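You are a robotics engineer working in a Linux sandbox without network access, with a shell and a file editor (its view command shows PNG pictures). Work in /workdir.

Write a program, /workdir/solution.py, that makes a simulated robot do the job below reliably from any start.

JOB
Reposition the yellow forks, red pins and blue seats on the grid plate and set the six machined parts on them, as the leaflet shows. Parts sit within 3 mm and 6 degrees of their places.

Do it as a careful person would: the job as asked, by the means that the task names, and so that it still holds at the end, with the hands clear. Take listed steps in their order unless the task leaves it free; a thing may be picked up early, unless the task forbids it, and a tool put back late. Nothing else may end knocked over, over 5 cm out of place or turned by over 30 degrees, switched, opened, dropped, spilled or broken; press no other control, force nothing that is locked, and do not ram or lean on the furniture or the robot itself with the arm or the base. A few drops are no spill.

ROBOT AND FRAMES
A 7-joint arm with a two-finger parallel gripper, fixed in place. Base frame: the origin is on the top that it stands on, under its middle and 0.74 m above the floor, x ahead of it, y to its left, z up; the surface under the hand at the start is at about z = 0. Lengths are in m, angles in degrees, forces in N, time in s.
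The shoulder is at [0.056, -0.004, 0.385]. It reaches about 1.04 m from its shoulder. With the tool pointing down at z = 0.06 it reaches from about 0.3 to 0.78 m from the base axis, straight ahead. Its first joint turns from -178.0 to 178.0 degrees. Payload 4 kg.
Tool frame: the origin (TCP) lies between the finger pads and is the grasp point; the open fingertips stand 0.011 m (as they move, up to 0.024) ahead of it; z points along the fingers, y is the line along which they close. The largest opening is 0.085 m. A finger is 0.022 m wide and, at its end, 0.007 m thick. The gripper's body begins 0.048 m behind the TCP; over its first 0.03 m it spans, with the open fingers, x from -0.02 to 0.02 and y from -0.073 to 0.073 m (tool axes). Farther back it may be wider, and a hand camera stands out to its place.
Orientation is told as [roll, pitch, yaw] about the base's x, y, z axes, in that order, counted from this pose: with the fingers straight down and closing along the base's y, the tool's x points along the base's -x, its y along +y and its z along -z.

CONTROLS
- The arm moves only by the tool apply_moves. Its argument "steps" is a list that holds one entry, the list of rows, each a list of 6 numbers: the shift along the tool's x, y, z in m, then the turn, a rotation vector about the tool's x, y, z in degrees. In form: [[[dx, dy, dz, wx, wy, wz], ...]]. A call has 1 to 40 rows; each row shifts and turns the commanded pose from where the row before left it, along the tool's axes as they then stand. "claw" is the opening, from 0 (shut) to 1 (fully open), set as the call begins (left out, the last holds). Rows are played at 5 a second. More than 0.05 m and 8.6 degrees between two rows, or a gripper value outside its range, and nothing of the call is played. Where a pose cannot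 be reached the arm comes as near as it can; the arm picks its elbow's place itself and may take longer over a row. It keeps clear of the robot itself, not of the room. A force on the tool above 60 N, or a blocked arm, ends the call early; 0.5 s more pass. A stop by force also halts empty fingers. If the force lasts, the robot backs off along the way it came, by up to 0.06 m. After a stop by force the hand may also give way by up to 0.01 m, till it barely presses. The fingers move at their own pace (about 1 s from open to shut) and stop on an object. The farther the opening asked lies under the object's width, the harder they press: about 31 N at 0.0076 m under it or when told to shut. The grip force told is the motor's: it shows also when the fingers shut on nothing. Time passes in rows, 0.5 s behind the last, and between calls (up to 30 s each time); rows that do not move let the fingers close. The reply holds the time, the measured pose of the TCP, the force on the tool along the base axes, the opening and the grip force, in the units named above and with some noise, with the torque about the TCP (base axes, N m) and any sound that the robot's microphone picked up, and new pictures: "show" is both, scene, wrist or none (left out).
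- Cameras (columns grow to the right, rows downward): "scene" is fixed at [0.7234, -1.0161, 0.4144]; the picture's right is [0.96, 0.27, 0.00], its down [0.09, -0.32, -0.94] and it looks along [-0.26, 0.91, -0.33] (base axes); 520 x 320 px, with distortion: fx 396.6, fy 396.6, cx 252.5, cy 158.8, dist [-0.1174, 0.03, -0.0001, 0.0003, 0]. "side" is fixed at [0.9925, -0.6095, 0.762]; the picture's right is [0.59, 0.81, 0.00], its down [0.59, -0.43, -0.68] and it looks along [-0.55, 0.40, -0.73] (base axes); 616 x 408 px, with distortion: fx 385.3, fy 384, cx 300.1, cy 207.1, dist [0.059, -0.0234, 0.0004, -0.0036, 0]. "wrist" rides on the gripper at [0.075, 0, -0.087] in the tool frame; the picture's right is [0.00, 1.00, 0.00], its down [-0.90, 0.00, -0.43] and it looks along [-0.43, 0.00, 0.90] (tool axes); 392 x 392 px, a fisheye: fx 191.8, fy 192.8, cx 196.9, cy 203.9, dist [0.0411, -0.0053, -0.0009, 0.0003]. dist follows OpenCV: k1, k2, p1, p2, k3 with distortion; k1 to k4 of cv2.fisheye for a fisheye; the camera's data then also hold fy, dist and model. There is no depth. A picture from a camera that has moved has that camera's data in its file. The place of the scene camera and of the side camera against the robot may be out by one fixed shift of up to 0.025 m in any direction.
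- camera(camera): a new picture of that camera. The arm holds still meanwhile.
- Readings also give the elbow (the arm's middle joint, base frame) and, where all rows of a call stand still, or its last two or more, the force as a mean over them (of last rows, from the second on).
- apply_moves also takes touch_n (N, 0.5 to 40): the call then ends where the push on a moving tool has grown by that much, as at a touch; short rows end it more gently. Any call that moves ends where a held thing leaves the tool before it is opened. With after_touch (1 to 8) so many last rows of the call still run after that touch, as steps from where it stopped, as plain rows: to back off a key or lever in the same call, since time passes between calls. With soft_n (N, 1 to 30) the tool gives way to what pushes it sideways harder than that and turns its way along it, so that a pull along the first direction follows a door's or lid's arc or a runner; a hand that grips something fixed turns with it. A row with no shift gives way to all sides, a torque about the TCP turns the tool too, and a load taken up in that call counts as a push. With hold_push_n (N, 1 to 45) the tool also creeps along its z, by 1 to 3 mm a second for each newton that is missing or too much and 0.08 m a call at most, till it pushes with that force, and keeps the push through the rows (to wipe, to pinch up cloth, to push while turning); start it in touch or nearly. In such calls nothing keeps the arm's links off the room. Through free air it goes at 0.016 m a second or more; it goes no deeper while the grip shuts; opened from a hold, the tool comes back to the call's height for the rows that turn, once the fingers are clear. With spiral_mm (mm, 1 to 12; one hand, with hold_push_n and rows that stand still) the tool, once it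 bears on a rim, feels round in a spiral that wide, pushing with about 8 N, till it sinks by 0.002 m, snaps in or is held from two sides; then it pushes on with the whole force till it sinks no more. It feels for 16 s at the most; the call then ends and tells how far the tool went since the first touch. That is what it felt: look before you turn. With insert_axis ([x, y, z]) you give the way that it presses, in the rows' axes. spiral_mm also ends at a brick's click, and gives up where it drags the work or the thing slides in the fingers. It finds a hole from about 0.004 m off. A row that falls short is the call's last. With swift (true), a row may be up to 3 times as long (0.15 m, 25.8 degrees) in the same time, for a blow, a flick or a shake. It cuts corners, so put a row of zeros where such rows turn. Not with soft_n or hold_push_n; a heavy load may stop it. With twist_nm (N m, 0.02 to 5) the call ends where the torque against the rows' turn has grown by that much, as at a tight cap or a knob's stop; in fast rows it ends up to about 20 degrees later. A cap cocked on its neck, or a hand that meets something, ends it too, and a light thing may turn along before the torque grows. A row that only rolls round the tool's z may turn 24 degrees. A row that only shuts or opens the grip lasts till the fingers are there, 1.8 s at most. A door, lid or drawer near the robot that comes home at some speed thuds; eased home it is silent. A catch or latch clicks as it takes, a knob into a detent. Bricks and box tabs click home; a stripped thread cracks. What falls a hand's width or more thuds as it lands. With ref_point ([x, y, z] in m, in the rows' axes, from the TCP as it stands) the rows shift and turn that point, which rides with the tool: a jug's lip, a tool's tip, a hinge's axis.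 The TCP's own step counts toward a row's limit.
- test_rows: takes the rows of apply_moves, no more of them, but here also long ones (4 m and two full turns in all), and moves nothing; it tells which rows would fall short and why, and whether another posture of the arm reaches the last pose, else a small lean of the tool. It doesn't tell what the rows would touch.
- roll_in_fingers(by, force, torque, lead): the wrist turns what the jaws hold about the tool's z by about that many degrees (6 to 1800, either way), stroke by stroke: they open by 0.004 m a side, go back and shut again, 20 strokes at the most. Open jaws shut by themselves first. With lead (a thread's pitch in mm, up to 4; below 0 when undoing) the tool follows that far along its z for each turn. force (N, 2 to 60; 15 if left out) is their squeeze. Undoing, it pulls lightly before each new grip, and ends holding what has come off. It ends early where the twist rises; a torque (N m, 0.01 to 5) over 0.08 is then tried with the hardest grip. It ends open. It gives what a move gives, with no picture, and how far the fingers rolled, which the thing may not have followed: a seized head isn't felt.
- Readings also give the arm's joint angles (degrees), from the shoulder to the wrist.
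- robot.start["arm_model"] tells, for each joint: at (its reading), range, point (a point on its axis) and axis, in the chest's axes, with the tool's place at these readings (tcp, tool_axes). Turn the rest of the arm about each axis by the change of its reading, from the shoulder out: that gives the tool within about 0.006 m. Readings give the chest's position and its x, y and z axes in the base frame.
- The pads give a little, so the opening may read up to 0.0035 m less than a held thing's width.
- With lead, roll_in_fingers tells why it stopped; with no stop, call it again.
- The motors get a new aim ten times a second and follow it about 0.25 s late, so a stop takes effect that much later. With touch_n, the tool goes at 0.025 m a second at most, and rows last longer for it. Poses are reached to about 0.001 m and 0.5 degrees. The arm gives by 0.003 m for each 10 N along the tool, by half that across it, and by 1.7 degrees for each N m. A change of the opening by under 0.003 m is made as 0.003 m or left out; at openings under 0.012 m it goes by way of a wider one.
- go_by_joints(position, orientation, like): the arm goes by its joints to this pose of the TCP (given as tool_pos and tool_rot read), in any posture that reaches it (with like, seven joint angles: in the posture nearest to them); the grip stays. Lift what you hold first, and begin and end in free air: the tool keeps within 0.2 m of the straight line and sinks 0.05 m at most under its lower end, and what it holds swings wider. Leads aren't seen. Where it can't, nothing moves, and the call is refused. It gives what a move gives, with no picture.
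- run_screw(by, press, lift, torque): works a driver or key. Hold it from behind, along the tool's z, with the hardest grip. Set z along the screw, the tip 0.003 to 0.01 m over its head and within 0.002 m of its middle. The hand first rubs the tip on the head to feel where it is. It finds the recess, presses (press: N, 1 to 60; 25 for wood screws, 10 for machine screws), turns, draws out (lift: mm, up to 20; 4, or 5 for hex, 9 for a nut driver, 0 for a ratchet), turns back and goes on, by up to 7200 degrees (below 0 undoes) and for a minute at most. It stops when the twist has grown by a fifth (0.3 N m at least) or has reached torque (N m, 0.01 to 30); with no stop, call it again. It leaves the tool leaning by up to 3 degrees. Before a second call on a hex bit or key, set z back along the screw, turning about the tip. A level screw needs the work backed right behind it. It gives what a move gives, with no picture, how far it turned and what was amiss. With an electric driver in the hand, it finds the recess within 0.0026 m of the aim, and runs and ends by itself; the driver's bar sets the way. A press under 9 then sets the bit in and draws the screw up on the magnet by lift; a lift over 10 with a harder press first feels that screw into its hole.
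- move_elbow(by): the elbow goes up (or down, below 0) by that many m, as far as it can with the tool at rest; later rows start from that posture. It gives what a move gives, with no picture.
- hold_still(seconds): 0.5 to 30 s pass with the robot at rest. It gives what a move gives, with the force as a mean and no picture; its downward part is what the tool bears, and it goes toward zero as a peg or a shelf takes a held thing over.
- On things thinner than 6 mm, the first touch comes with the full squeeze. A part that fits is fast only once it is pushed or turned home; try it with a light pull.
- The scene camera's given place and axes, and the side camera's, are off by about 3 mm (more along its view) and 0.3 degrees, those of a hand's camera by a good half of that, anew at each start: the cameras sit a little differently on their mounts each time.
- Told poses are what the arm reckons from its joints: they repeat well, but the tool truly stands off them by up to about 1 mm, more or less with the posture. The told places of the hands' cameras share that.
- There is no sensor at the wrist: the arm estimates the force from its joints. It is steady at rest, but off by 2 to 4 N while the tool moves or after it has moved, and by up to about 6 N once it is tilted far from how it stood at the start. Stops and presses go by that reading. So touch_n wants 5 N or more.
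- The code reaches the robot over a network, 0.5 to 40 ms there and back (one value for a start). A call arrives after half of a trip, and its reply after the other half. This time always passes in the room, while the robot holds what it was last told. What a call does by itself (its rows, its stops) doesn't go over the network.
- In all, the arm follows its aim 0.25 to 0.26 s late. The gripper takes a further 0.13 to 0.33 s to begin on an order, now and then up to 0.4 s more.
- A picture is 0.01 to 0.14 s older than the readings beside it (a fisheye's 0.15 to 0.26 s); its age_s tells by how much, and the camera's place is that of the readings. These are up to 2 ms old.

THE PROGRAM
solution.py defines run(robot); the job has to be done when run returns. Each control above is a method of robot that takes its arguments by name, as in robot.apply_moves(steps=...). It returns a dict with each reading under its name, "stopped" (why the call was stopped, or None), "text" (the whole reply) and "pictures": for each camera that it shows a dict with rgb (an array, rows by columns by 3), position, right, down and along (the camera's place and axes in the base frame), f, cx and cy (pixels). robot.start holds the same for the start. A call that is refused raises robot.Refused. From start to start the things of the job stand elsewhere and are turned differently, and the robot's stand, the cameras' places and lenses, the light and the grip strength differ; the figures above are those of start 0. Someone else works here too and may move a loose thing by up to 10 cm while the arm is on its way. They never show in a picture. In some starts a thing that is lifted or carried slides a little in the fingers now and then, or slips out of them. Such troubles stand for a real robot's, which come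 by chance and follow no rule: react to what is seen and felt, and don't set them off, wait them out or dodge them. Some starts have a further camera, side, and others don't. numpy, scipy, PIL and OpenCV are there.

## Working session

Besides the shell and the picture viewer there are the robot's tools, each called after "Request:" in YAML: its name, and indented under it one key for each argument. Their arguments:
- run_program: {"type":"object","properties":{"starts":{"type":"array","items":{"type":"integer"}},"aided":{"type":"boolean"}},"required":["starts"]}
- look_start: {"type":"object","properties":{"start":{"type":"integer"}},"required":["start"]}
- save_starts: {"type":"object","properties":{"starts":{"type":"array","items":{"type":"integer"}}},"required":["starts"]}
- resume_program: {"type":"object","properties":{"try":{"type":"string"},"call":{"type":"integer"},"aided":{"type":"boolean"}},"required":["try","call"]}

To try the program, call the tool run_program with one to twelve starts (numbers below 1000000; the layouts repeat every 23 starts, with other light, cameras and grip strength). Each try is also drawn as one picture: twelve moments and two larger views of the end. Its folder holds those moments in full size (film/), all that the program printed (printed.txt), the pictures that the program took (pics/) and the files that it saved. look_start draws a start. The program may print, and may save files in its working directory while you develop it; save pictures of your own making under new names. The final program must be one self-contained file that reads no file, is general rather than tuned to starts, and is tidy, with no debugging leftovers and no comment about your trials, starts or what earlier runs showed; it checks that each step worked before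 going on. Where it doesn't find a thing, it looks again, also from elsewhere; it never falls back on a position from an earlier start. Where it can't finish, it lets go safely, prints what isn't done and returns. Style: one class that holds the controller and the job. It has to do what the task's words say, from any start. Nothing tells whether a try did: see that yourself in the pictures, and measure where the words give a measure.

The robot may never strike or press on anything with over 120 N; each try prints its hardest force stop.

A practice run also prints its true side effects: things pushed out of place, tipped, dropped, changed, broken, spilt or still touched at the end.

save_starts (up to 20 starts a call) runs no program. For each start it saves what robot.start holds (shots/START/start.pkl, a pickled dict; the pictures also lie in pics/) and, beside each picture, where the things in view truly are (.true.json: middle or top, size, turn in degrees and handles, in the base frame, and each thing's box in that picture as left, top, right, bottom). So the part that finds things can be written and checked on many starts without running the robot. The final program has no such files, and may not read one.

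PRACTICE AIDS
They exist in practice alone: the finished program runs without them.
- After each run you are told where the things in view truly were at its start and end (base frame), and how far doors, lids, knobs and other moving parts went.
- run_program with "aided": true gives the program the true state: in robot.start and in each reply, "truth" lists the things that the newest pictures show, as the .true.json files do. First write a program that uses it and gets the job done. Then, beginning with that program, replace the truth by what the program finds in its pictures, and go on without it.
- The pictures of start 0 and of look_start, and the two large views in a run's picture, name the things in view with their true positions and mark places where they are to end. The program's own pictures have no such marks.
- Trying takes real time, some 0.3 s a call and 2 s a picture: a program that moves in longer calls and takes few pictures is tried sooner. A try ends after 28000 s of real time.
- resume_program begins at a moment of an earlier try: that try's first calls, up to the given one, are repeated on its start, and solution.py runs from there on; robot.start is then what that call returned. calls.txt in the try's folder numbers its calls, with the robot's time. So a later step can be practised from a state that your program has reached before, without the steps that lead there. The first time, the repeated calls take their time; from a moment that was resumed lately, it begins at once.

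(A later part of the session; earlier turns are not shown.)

```bash
cd /workdir && cat src/e_fit.py src/f_find.py
```

```text
# ---------------------------------------------------------------- seeing things

HORIZON = -0.12


def soft(value, edge, width):
    """0 well below the edge, 1 well above it."""
    return np.clip((value - edge) / width + 0.5, 0, 1)


def local_mean(values, weights, sigma):
    """At each pixel, the weighted mean of the values round it."""
    small = cv2.resize(np.dstack([values * weights, weights]).astype(np.float32), None, fx=0.25, fy=0.25,
                       interpolation=cv2.INTER_AREA)
    both = cv2.resize(cv2.GaussianBlur(small, (0, 0), sigma / 4) + 1e-3 * cv2.GaussianBlur(small, (0, 0), sigma),
                      values.shape[::-1])
    return both[..., 0] / (both[..., 1] + 1e-9)


def classify(view, white):
    """Adds to the view, for each colour, how much each pixel has of it."""
    view.image = view.rgb.astype(np.float32) / white.astype(np.float32)
    r, g, b = np.log(cv2.GaussianBlur(view.image, (0, 0), 0.6) + 4).transpose(2, 0, 1)
    red = soft(r - g, 0.45, 0.3) * soft(b - g, -0.35, 0.2)
    blue = soft(b - (r + g) / 2, 0.3, 0.25)
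    yellow = soft((r + g) / 2 - b, 0.42, 0.25) * soft(r - g, -0.1, 0.1) * soft(g - b, 0.3, 0.2)
    dull = 1 - np.maximum(np.maximum(red, blue), yellow)
    green = g - (r + b) / 2
    bench = soft(green / np.clip(local_mean(green, (green > 0.06) * dull, 12), 0.08, 0.16), 0.55, 0.45) * dull
    view.maps = {"red": red, "blue": blue, "yellow": yellow, "brass": yellow, "bench": bench,
                 "metal": dull - bench, "black": dull - bench}
    height, width = r.shape
    usable = in_sight(view, on_level(view, np.mgrid[1:width:3, 1:height:3].T, PLATE_TOP))
    view.usable = cv2.resize(cv2.erode(usable.astype(np.float32), np.ones((3, 3), np.uint8)), (width, height))


def hidden(shape, T, points, eye, beyond=False):
    """Whether the thing itself lies between the points and the eye (or anywhere on that line)."""
    steps = np.r_[np.arange(1.5, 20, 1.5), np.arange(20, 100, 3)] * MM
    steps = np.r_[steps, 0, -steps] if beyond else steps
    local = carry(inverse(T), points)
    way = unit(carry(inverse(T), eye) - local)
    return depth_in(shape, local[:, None] + way[:, None] * steps[:, None]).max(1) > (0 if beyond else 0.8 * MM)


def mirrors_bench(shape, T, view):
    """Whether the thing is of polished steel and over the bench."""
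    return shape.shiny and view.plate is not None and np.any(abs(carry(inverse(view.plate) @ T, shape.middle)[:2]) > PLATE_HALF)


def visible_edges(shape, T, view, others=()):
    """The edge points that the view should show, which way is out at each, and which of them are outline."""
    eye = view.T[:3, 3]
    points = carry(T, shape.edges[:, 0])
    way = unit(carry(inverse(T), eye) - shape.edges[:, 0])
    front = np.einsum("nkj,nj->nk", shape.edges[:, 2:], way)
    bore = shape.colours == "bore"
    rim = outline = ((front[:, 0] > 0) != (front[:, 1] > 0)) & ~bore
    outward = np.where(bore[:, None], shape.edges[:, 2], shape.edges[:, 2] + shape.edges[:, 3])
    mirrors = mirrors_bench(shape, T, view)
    if mirrors:
        # Over the bench, polished steel stands out only where it mirrors what is above it.
        grey = (front > 0) & (2 * front * (shape.edges[:, 2:] @ T[2, :3]) - (way @ T[2, :3])[:, None] > HORIZON)
        outline = (grey[:, 0] != grey[:, 1]) & ~bore
        across = (shape.edges[:, 3] - shape.edges[:, 2]) * np.where(grey[:, :1], 1, -1)
        outward = np.where((outline & ~rim)[:, None], across, outward)
    keep = np.nonzero(np.where(bore, front[:, 1] > 0.3, rim | outline | (front.min(1) > 0.15) & shape.sharp))[0]
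    keep = keep[in_sight(view, points[keep])]
    if view.plate is not None:
        to_plate = inverse(view.plate)
        keep = keep[~behind_box(carry(to_plate, eye), carry(to_plate, points[keep]), *PLATE_BOX)]
    for other, place in [(shape, T), *others]:
        keep = keep[~hidden(other, place, points[keep], eye)]
    points, outline = points[keep], outline[keep]
    out = unit(np.cross(shape.edges[keep, 1] @ T[:3, :3].T, points - eye))
    out *= np.sign(np.sum(out * (outward[keep] @ T[:3, :3].T), 1))[:, None]
    pixel = np.linalg.norm(points - eye, axis=1, keepdims=True) / view.f[0]
    for other, place in [(shape, T)] * (not mirrors) + list(others):
        if other.colour == shape.colour:
            outline &= ~hidden(other, place, points + out * np.maximum(2 * pixel, 1.5 * MM), eye, beyond=True)
    return keep, out, outline


def match_edges(shape, T, view, reach, others=()):
    """For each visible edge point, how far off (in pixels) the picture has that edge."""
    keep, out, outline = visible_edges(shape, T, view, others)
    points = carry(T, shape.edges[keep, 0])
    pixels = project(view, points)
    along = project(view, points + shape.edges[keep, 1] @ T[:3, :3].T * MM) - pixels
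    normals = unit(along[:, ::-1] * [1, -1])
    normals *= np.sign(np.sum(normals * (project(view, points + out * MM) - pixels), 1))[:, None]
    offsets = np.arange(-reach - 2, reach + 2.1, 0.5)
    line = pixels[:, None] + normals[:, None] * offsets[:, None]
    aside = unit(along)[:, None] * 0.7
    profile = (sample(view.image, line + aside) + sample(view.image, line - aside)) / 2
    if mirrors_bench(shape, T, view):
        curved = outline & ~shape.sharp[keep]
        profile[curved] = 100 * sample(view.maps["metal"], line[curved])[..., None]
    change = profile[:, 4:-2] - profile[:, 2:-4]
    brightness = profile.mean(2).mean(1, keepdims=True) + 40
    strength = np.linalg.norm(change, axis=2) / brightness
    blurred = np.minimum(0.7 * np.linalg.norm(profile[:, 6:] - profile[:, :-6], axis=2) / brightness, 2 * strength)
    gate = np.ones_like(strength)
    colours = shape.colours[keep]
    for colour in set(colours):
        rows = colours == colour
        if colour == "bore":
            gate[rows] = soft(-change[rows].sum(2), 0, 10) * 0.75 + 0.25
        else:
            rows &= outline
            has = sample(view.maps[colour], line[rows])
            least = 0.02 if colour in ("red", "blue", "yellow") else 0.4
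            gate[rows] = np.maximum(has[:, :-6] - has[:, 6:], least)
    offsets = offsets[3:-3]
    peak = (strength[:, 1:-1] >= strength[:, :-2]) & (strength[:, 1:-1] > strength[:, 2:])
    merit = peak * (np.maximum(strength, blurred).clip(0, 0.5) * gate)[:, 1:-1]
    best = np.argmax(merit * np.exp(-0.5 * (offsets[1:-1] / (0.7 * reach)) ** 2), 1)
    rows = np.arange(len(keep))
    a, b, c = (strength[rows, best + k] for k in range(3))
    off = offsets[best + 1] + 0.25 * (a - c) / np.minimum(a + c - 2 * b, -1e-6)
    main = outline | (colours == "bore")
    weight = soft(merit[rows, best], 0.07, 0.1) * np.where(main, 1, 0.3)
    return Record(points=points, pixels=pixels, normals=normals, off=np.clip(off, -reach, reach), weight=weight, main=main)


def fit_pose(shape, T, views, loose, axes=np.eye(3), reach=6, around=None, others=()):
    """Moves the thing till its edges lie on the pictures'.

    loose tells how far it may well be from the pose around: three shifts (mm)
    and three turns (degrees) along the given axes.  Gives the pose and the
    share of its outline that was found.
    """
    around = T if around is None else around
    stiff = np.diag(1 / np.r_[np.array(loose[:3]) * MM, np.radians(loose[3:])]) @ np.kron(np.eye(2), axes.T)
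    for span in [s for s in (9, 6, 6, 4, 4, 2.5, 2.5) if s <= reach] + [1.5, 1.5]:
        middle = carry(T, shape.middle)
        rows, offs, weights, mains = [], [], [], []
        for view in views:
            m = match_edges(shape, T, view, span, others)
            slope = np.stack([np.sum((project(view, m.points + a * 1e-4) - m.pixels) * m.normals, 1) * 1e4
                              for a in (X, Y, Z)], 1)
            rows.append(np.c_[slope, np.cross(m.points - middle, slope)])
            offs.append(m.off), weights.append(m.weight), mains.append(m.main)
        A, off, weight, main = (np.concatenate(v) for v in (rows, offs, weights, mains))
        if main.sum() < 8:
            return T, 0.0
        gone = np.r_[middle - carry(around, shape.middle), rotation_vector(T[:3, :3] @ around[:3, :3].T)]
        step = np.zeros(6)
        for scale in (1.0, 0.5, 0.3):
            w = weight / (1 + ((off - A @ step) / (scale * span)) ** 2)
            step = np.linalg.solve(A.T @ (A * w[:, None]) + stiff.T @ stiff, A.T @ (w * off) - stiff.T @ stiff @ gone)
        T = pose(p=middle) @ small_pose(step) @ pose(p=-middle) @ T
    found = weight * np.exp(-0.5 * ((off - A @ step) / 0.6) ** 2)
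    return T, float(found[main].mean())


def in_sight(view, points):
    """Whether the points fall within the picture, and neither hand nor stand hides them."""
    pixels = project(view, points)
    height, width = view.rgb.shape[:2]
    inside = np.all((pixels > 4) & (pixels < [width - 5, height - 5]), -1)
    if view.fisheye:
        inside &= np.linalg.norm(pixels - view.c, axis=-1) < 1.04 * view.f[0]
    eye = view.T[:3, 3]
    for low, high in STAND_BOXES:
        inside &= ~behind_box(eye, points, low, high)
    if view.tool is not None:
        to_tool = inverse(view.tool)
        eye, points = carry(to_tool, eye), carry(to_tool, points)
        for low, high, _ in hand_boxes(view.opening + 2 * MM)[:9]:
            inside &= ~behind_box(eye, points, low - [MM, 0, 0], high + [MM, 0, MM])
    return inside


# ---------------------------------------------------------------- finding things

COUNTS = {"fork": 2, "shaft": 1, "seat": 3, "pin": 4, "brass bush": 1, "tie bar": 1, "nylon bush": 1,
          "pillow block": 1, "steel bush": 1}
ROUND = ("pin", "seat", "brass bush", "steel bush", "nylon bush")
LYING = {"fork": [(0, 0), (8, 0), (-8, 0), (-56, 0), (-66, 0), (-90, 0), (56, 0), (66, 0), (113, 0), (0, 90), (0, -90)],
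         "pin": [(0, 0), (90, 0)], "seat": [(0, 0), (43, 0), (90, 0), (180, 0)], "shaft": [(0, 0)],
         "pillow block": [(0, 0), (90, 0), (180, 0), (0, 125)], "tie bar": [(0, 0), (90, 0), (0, 90)],
         **{bush: [(0, 0), (84, 0), (180, 0)] for bush in ROUND[2:]}}
STABLE = {"fork": [(-90, 0), (113, 0)], "pin": [(90, 0)], "seat": [(90, 0)], "shaft": [(0, 0)],
          "tie bar": [(0, 0), (0, 90)], "pillow block": [(0, 0), (90, 0)], **dict.fromkeys(ROUND[2:], [(0, 0), (84, 0)])}
PEGGED, SHANK = ("fork", "pin", "seat"), 13 * MM
LEAFLET_WIDTH, LEAFLET_HEIGHT, LEAFLET_SLOPE = 0.42, 0.27, 2.0
BENCH = np.array([[-0.68, -0.41], [0.68, 0.40]])


def make_thing(kind, shape, T, quality=0.0, merit=0.0):
    """A thing at a pose.  lead tells how sure it is which of its ends is which."""
    return Record(kind=kind, shape=shape, T=T, quality=quality, merit=merit, lead=1.0)


def white_balance(views, plate):
    """The colour cast of the camera, from the grey plate."""
    points = carry(plate, HOLES[:23] + [PITCH / 2, 0, 0])
    colours = np.concatenate([sample(v.rgb.astype(np.float32), project(v, points))[in_sight(v, points)] for v in views])
    return np.exp(np.median(np.log(colours + 4) - np.log(colours + 4).mean(1, keepdims=True), 0))


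def find_leaflet(views, plate):
    """The pose of the middle of the leaflet's foot: the line where the bench stops showing."""
    along = np.arange(-0.4, 0.4, 4 * MM)
    behind = np.arange(0.135, 0.32, MM)
    best, foot = -1, None
    for angle in np.arange(-9, 9.1, 0.75):
        frame = plate @ pose(turn(Z, angle), -PLATE_TOP * Z)
        grid = carry(frame, level_grid(along, behind, 0))
        bench = np.max([sample(v.maps["bench"] * v.usable, project(v, grid)) for v in views], 0)
        step = (bench[:-8] + bench[2:-6] - bench[6:-2] - bench[8:]) / 2
        fit = cv2.blur(step, (round(LEAFLET_WIDTH / (4 * MM)), 1), borderType=cv2.BORDER_CONSTANT)
        _, top, _, (i, j) = cv2.minMaxLoc(fit)
        if top > best:
            best, foot = top, frame @ pose(p=[along[i], behind[j + 4], 0])
    return foot if best > 0.3 else None


def wall_heights(points, plate, leaflet):
    """How high the leaflet and the bench's back stand over the points."""
    local = carry(inverse(leaflet), points)
    lean = np.minimum(local[..., 1] * LEAFLET_SLOPE + 6 * MM, LEAFLET_HEIGHT)
    under = (abs(local[..., 0]) < LEAFLET_WIDTH / 2 + 8 * MM) & (local[..., 1] > -MM)
    return np.where(carry(inverse(plate), points)[..., 1] > BENCH[1, 1], 1.0, lean * under).astype(np.float32)


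def weigh(view, plate, leaflet):
    """Adds to the view, for each colour, what each pixel says for a thing being there and how much it counts."""
    view.plate, pixels = plate, np.mgrid[:view.rgb.shape[1], :view.rgb.shape[0]].T
    ground = on_level(view, pixels, 0)
    low, top = (carry(inverse(plate), p)[..., :2] for p in (ground, on_level(view, pixels, PLATE_TOP)))
    over = [np.all(abs(p) < PLATE_HALF + 4 * MM, -1) for p in (low, top)]
    face = np.all(abs(top) < PLATE_HALF - 24 * MM, -1)
    hole = np.linalg.norm((top + HOLES[0, :2] + PITCH / 2) % PITCH - PITCH / 2, axis=-1) < 11 * MM
    bench = np.all((low > BENCH[0]) & (low < BENCH[1]), -1) & (wall_heights(ground, plate, leaflet) == 0)
    bench &= ~over[0] & ~over[1] & (stand_distance(ground) > 0.01)
    grey = view.image.mean(2)
    bare = face & ~hole & (view.usable * view.maps["metal"] > 0.5)
    filled = np.clip(np.where(bare, grey, local_mean(grey, bare, 10)), 0, 255).astype(np.uint8)
    usual = np.where(face, cv2.medianBlur(filled, 51), local_mean(grey, view.maps["bench"], 25))
    level = view.level = np.log((grey + 6) / (usual + 6))
    odd = np.where(face, soft(abs(level), 0.15, 0.15), 1) * view.maps["metal"]
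    # Steel may be as grey as the plate, but it is never as even.
    slope = np.hypot(*np.gradient(cv2.GaussianBlur(np.log(grey + 12), (0, 0), 0.7)))
    plain = cv2.erode((view.maps["metal"] > 0.5).astype(np.uint8) & ~hole & face, np.ones((5, 5), np.uint8))
    rough = soft(cv2.GaussianBlur(np.minimum(slope, 0.15) * plain, (0, 0), 1.8), 0.04, 0.03) * view.maps["metal"]
    counts = view.usable * (bench + 0.6 * (face & ~hole))
    corner = np.linalg.norm(top - RED_CORNER[:2], axis=-1) < 22 * MM
    says = {"red": (view.maps["red"], view.usable * ~corner), "blue": (view.maps["blue"], view.usable),
            "yellow": (view.maps["yellow"], view.usable), "brass": (view.maps["brass"], view.usable),
            "black": (odd * (1 - soft(level, -0.35, 0.3)), counts),
            "metal": (np.maximum(odd * soft(level, -0.6, 0.3), rough), counts)}
    view.evidence = {colour: np.dstack([share * weight, weight]).astype(np.float32) for colour, (share, weight) in says.items()}


def colour_share(views, colour, points):
    """How much the views agree that the points have the colour."""
    total = np.zeros(points.shape[:-1] + (2,), np.float32) + [0.04, 0.2]
    for view in views:
        near = 0.1 / np.sum((points - view.T[:3, 3]) ** 2, -1, keepdims=True)
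        total += sample(view.evidence[colour], project(view, points)) * np.minimum(near, 3)
    return total[..., 0] / total[..., 1]


def apart_from(views, things, colour):
    """Copies of the views in which those of the things that have the colour say nothing about it."""
    copies = []
    for view in views:
        free = np.ones(view.rgb.shape[:2] + (1,), np.uint8)
        for thing in (t for t in things if t.shape.colour == colour):
            pixels = project(view, carry(thing.T, thing.shape.skin))
            cv2.fillConvexPoly(free, cv2.convexHull(np.round(pixels).astype(np.int32)), 0)
        copies.append(Record(**{**vars(view), "evidence": {colour: view.evidence[colour] * free}}))
    return copies


def colour_spots(views, colour, middle, reach):
    """Places within reach of a point where something of the colour seems to be."""
    xs, ys = (np.arange(m - reach, m + reach, 5 * MM) for m in middle[:2])
    share = np.max([colour_share(views, colour, level_grid(xs, ys, z)) for z in (0.012, 0.025, 0.038, 0.055)], 0)
    share = cv2.GaussianBlur(share, (0, 0), 1.2)
    peak = (share == cv2.dilate(share, np.ones((9, 9), np.uint8))) & (share > 0.3)
    return level_grid(xs, ys, 0)[peak][np.argsort(-share[peak])[:14]]


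def up_in(kind, roll, pitch):
    """Which way is up in the frame of a thing that lies so, with all the ways that come to the same."""
    return symmetries(kind, 1)[:, :3, :3] @ (turn(Y, pitch) @ turn(X, roll))[2]


def leanings(kind):
    """Rolls and pitches, evenly spread, that come near to every way in which the thing could be propped up."""
    lies = list(LYING[kind])
    ups = np.concatenate([up_in(kind, *lie) for lie in lies])
    for pitch, roll in itertools.product(sorted(range(-90, 91, 6), key=abs), range(0, 360, 6)):
        up = (turn(Y, pitch) @ turn(X, roll))[2]
        if angle_between(ups, up).min() > 19:
            lies.append((roll, pitch))
            ups = np.r_[ups, up_in(kind, roll, pitch)]
    return lies


def resting(kind, shape, lies):
    """The thing at the origin in each of these ways and at every heading, with points in it and round it."""
    ways = []
    for roll, pitch in lies:
        R = turn(Y, pitch) @ turn(X, roll)
        at = shape.skin @ R.T
        T = pose(R, -np.r_[(R @ shape.middle)[:2], at[:, 2].min()])
        at, inner = carry(T, shape.skin), carry(T, shape.inner)
        if shape.colour == "metal":
            inner = np.array([[*p[:2], at[np.hypot(*(at - p)[:, :2].T) < 6 * MM, 2].max() - MM] for p in inner])
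        ring = np.c_[arc(0, 0, 1, 0, 360, 25)[:-1], np.zeros(24)]
        outer = at[np.argmax(at @ ring.T, 0)] + ring * 6 * MM
        level = roll % 180 == pitch == 0
        spins = pose(turn(Z, np.arange(0, 360 if kind == "fork" or not level else 1 if kind in ROUND else 180, 15)))
        usual = roll == pitch == 0 or kind == "fork" and pitch == 0 or kind in ("pin", "seat") and roll == 90
        ways.append(Record(T=spins @ T, inner=carry(spins, inner), outer=carry(spins, outer),
                           upright=roll == pitch == 0, odd=0 if usual else 0.12))
    return ways


def guesses(kind, shape, views, spot, plate, propped):
    """The likeliest poses of the thing near a spot, going by colour alone."""
    cell, size = 3 * MM, 2 * np.linalg.norm(shape.skin - shape.middle, axis=1).max()
    slack = int(max(np.ptp(shape.skin, axis=0).max() * 0.3, 12 * MM) / cell)
    half = slack + int((size / 2 + 12 * MM) / cell)
    side = np.arange(-half, half + 1) * cell
    volume = np.stack([colour_share(views, shape.colour, level_grid(side, side, z * cell) + spot)
                       for z in range(int((size + PLATE_TOP) / cell) + 3)])
    strides = np.array([1, len(side), len(side) ** 2])
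    shifts = level_grid(*[np.arange(-slack, slack + 1)] * 2, 0).reshape(-1, 3)
    local = abs(carry(inverse(plate), spot + shifts * cell)[:, :2]) - PLATE_HALF
    on_plate = local.max(1) < 0
    found = []
    for way in shape.leanings if propped else shape.ways:
        for level in (0, PLATE_TOP, PLATE_TOP - SHANK)[:2 + (way.upright and kind in PEGGED)]:
            places = shifts[on_plate if level else local.max(1) > -0.02 * (propped or kind == "fork")]
            if len(places):
                starts = (places + [half, half, 0]).astype(int) @ strides
                inner, outer = (volume.ravel()[starts[:, None, None] + np.round((p + level * Z) / cell).astype(int) @ strides]
                                .mean(2) for p in (way.inner, way.outer))
                score = inner - 0.6 * outer - way.odd
                i, j = np.unravel_index(np.argmax(score), score.shape)
                found.append((score[i, j], shifted(way.T[j], spot + places[i] * cell + level * Z)))
    return sorted(found, key=lambda f: -f[0])


def best_views(views, point, count=3):
    """The views that show a point best."""
    seeing = [v for v in views if sample(v.usable, project(v, point[None]))[0] > 0.5]
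    return sorted(seeing, key=lambda v: np.linalg.norm(v.T[:3, 3] - point) ** 2 / (v.T[2, 3] - point[2]))[:count]


def overlap(shape, T, other):
    """Whether a thing at the pose T would be inside another."""
    return depth_in(other.shape, carry(inverse(other.T) @ T, shape.skin)).max() > 3 * MM or \
        np.linalg.norm(carry(T, shape.middle) - carry(other.T, other.shape.middle)) < 15 * MM


def mean_shift(shape, A, B):
    """How far, on the whole, a thing moves from one pose to another."""
    return np.linalg.norm(carry(A, shape.skin) - carry(B, shape.skin), axis=1).mean()


def turned_round(shape, T):
    """The pose of a round thing that lies or leans with its ends the other way round."""
    middle = pose(p=carry(T, shape.inner.mean(0) * Z))
    return middle @ pose(turn(Z if abs(T[2, 2]) < 0.2 else np.cross(T[:3, 2], Z), 180)) @ inverse(middle) @ T


def seen_on(shape, T, points, views, value):
    """The mean, over the views, of value(view) at those of the thing's points that show."""
    points = carry(T, points)
    values = np.concatenate([sample(value(v).astype(np.float32), project(v, points))
                             [in_sight(v, points) & ~hidden(shape, T, points, v.T[:3, 3])] for v in views])
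    return values.sum() / (len(values) + 5)


def right_stuff(thing, views):
    """What speaks for a bush being of its kind: nylon is white, steel mirrors the bench."""
    if thing.kind not in ("nylon bush", "steel bush"):
        return 0.0
    wall, ends = (np.concatenate([np.c_[disc(r), np.full(36, z)] for z in heights]) * MM
                  for r, heights in ((14, (10, 18)), (11, (0, 38.6))))
    white = (seen_on(thing.shape, thing.T, wall, views, lambda v: soft(v.maps["metal"] + v.level, 0.2, 0.8) - 0.5)
             + seen_on(thing.shape, thing.T, ends, views, lambda v: soft(v.level, 0.35, 0.3) - 0.5))
    return white * (0.4 if thing.kind == "nylon bush" else -0.4)


def settled(kind, shape, T):
    """The pose near T in which the thing rests squarely on the bench, on the plate or in a hole, or None."""
    ups = np.concatenate([up_in(kind, *lie) for lie in (STABLE[kind] + [(0, 0)] if kind == "fork" else LYING[kind])])
    up = T[:3, :3] @ ups[np.argmax(ups @ T[2, :3])]
    middle = pose(p=carry(T, shape.middle))
    T = middle @ pose(turn(np.cross(up, Z), angle_between(up, Z))) @ inverse(middle) @ T
    levels = [0, PLATE_TOP]
    if kind in PEGGED and T[2, 2] > 0.9:
        levels = [PLATE_TOP - SHANK] + levels * (kind != "fork")
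    gaps = np.array(levels) - carry(T, shape.edges[:, 0])[:, 2].min()
    gap = gaps[np.argmin(abs(gaps))]
    return shifted(T, gap * Z) if angle_between(up, Z) < (5 if kind == "fork" else 12) and abs(gap) < 3.5 * MM else None


def ends_agree(shape, T, views):
    """From -1 to 1: how far the views show steel where the thing's bare ends should be."""
    return seen_on(shape, T, shape.bare[::8], views, lambda v: v.maps["metal"] - v.maps[shape.colour])


def fitted(kind, shape, T, views, reach=4, others=()):
    """The thing as it lies near the pose T, with the merit of its edges and details."""
    tilt = 8 if kind == "fork" else 2
    T, quality = fit_pose(shape, T, views, (5, 5, 1, tilt, tilt, 10), reach=reach, others=others)
    square = settled(kind, shape, T)
    if square is not None:
        square, fit = fit_pose(shape, square, views, (3, 3, 0.02, 0.02, 0.02, 3), reach=2, others=others)
        if fit > quality - (0.15 if kind == "fork" else 0.3):
            T, quality = square, max(fit, quality)
    return make_thing(kind, shape, T, quality, quality + ends_agree(shape, T, views) / 4)


def steel_seen(thing, view):
    """By how much (cm2) the steel outweighs the rest where the view should show the thing's bare ends."""
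    points, eye = carry(thing.T, thing.shape.bare), view.T[:3, 3]
    points = points[in_sight(view, points) & ~hidden(thing.shape, thing.T, points, eye)]
    size = 1.2 * MM * view.f[0] / np.linalg.norm(eye - thing.T[:3, 3])
    pixels = np.unique(np.round(project(view, points) / size), axis=0) * size
    return (2 * sample(view.maps["metal"], pixels) - 1).sum() * 0.12 ** 2


def fitted_either_way(kind, shape, T, views, reach, others, lead=0.0):
    """As fitted, but a round thing that lies or leans is also tried with its ends the other way round.

    lead is how far earlier views favoured the present way.
    """
    fit = fitted(kind, shape, T, views, reach, others)
    if kind in ROUND and abs(fit.T[2, 2]) < 0.96:
        rival = fitted(kind, shape, turned_round(shape, fit.T), views, reach, others)
        gain = fit.merit - rival.merit + 0.7 * np.mean([steel_seen(fit, v) - steel_seen(rival, v) for v in views])
        lead += gain * min(0.17 / np.linalg.norm((views[0].T - fit.T)[:3, 3]), 1)
        fit = fit if lead >= 0 else rival
        fit.lead = min(abs(lead), 1)
    return fit


def candidates(kind, shape, views, spot, plate, others, propped=False):
    """What the thing's pose may be near a spot, if it lies in a usual way or if it is propped up anyhow."""
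    views = best_views(views, spot + 0.025 * Z, 4)
    options = guesses(kind, shape, views, spot, plate, propped) if views else []
    found = []
    for score, T in options[:8 if propped or kind == "fork" else 3]:
        if score > max(0.25, options[0][0] - 0.22):
            if propped:
                T = fit_pose(shape, T, views[:3], (5, 5, 3, 10, 10, 10), others=others)[0]
            fit = fitted_either_way(kind, shape, T, views[:3], 4 if len(views) > 1 else 6, others)
            fit.colour = score + right_stuff(fit, views[:3]) - 0.08 * propped
            found += [fit] * (fit.quality > (0.42 if propped else 0.3))
    return found


def recognise(shapes, wanted, known, views, plate, leaflet, middle, reach):
    """Finds the wanted things (a list of kinds) within reach of a point, apart from the known ones."""
    found = []
    for kinds in (("pin", "seat", "fork"), ("shaft",), ("brass bush",), ("tie bar", "pillow block"), ROUND[3:]):
        options = []
        for kind in sorted(set(kinds) & set(wanted)):
            rest = apart_from(views, known + found, shapes[kind].colour) if len(wanted) < 5 else views
            for spot in colour_spots(rest, shapes[kind].colour, middle, reach):
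                taken = any(np.hypot(*(carry(t.T, t.shape.inner) - spot)[:, :2].T).min() < 12 * MM for t in known + found)
                if not taken and wall_heights(spot, plate, leaflet) < 0.02:
                    others = [(t.shape, t.T) for t in known if np.linalg.norm(t.T[:3, 3] - spot) < 0.1]
                    for propped in (False, True)[:1 + (len(wanted) < 5)]:
                        options += candidates(kind, shapes[kind], rest, spot, plate, others, propped)
        for option in sorted(options, key=lambda o: -o.merit - o.colour):
            needed = sum(t.kind == option.kind for t in found) < wanted.count(option.kind)
            if needed and option.merit + option.colour > 0.8 \
                    and not any(overlap(option.shape, option.T, t) for t in known + found):
                found.append(option)
    return found
```

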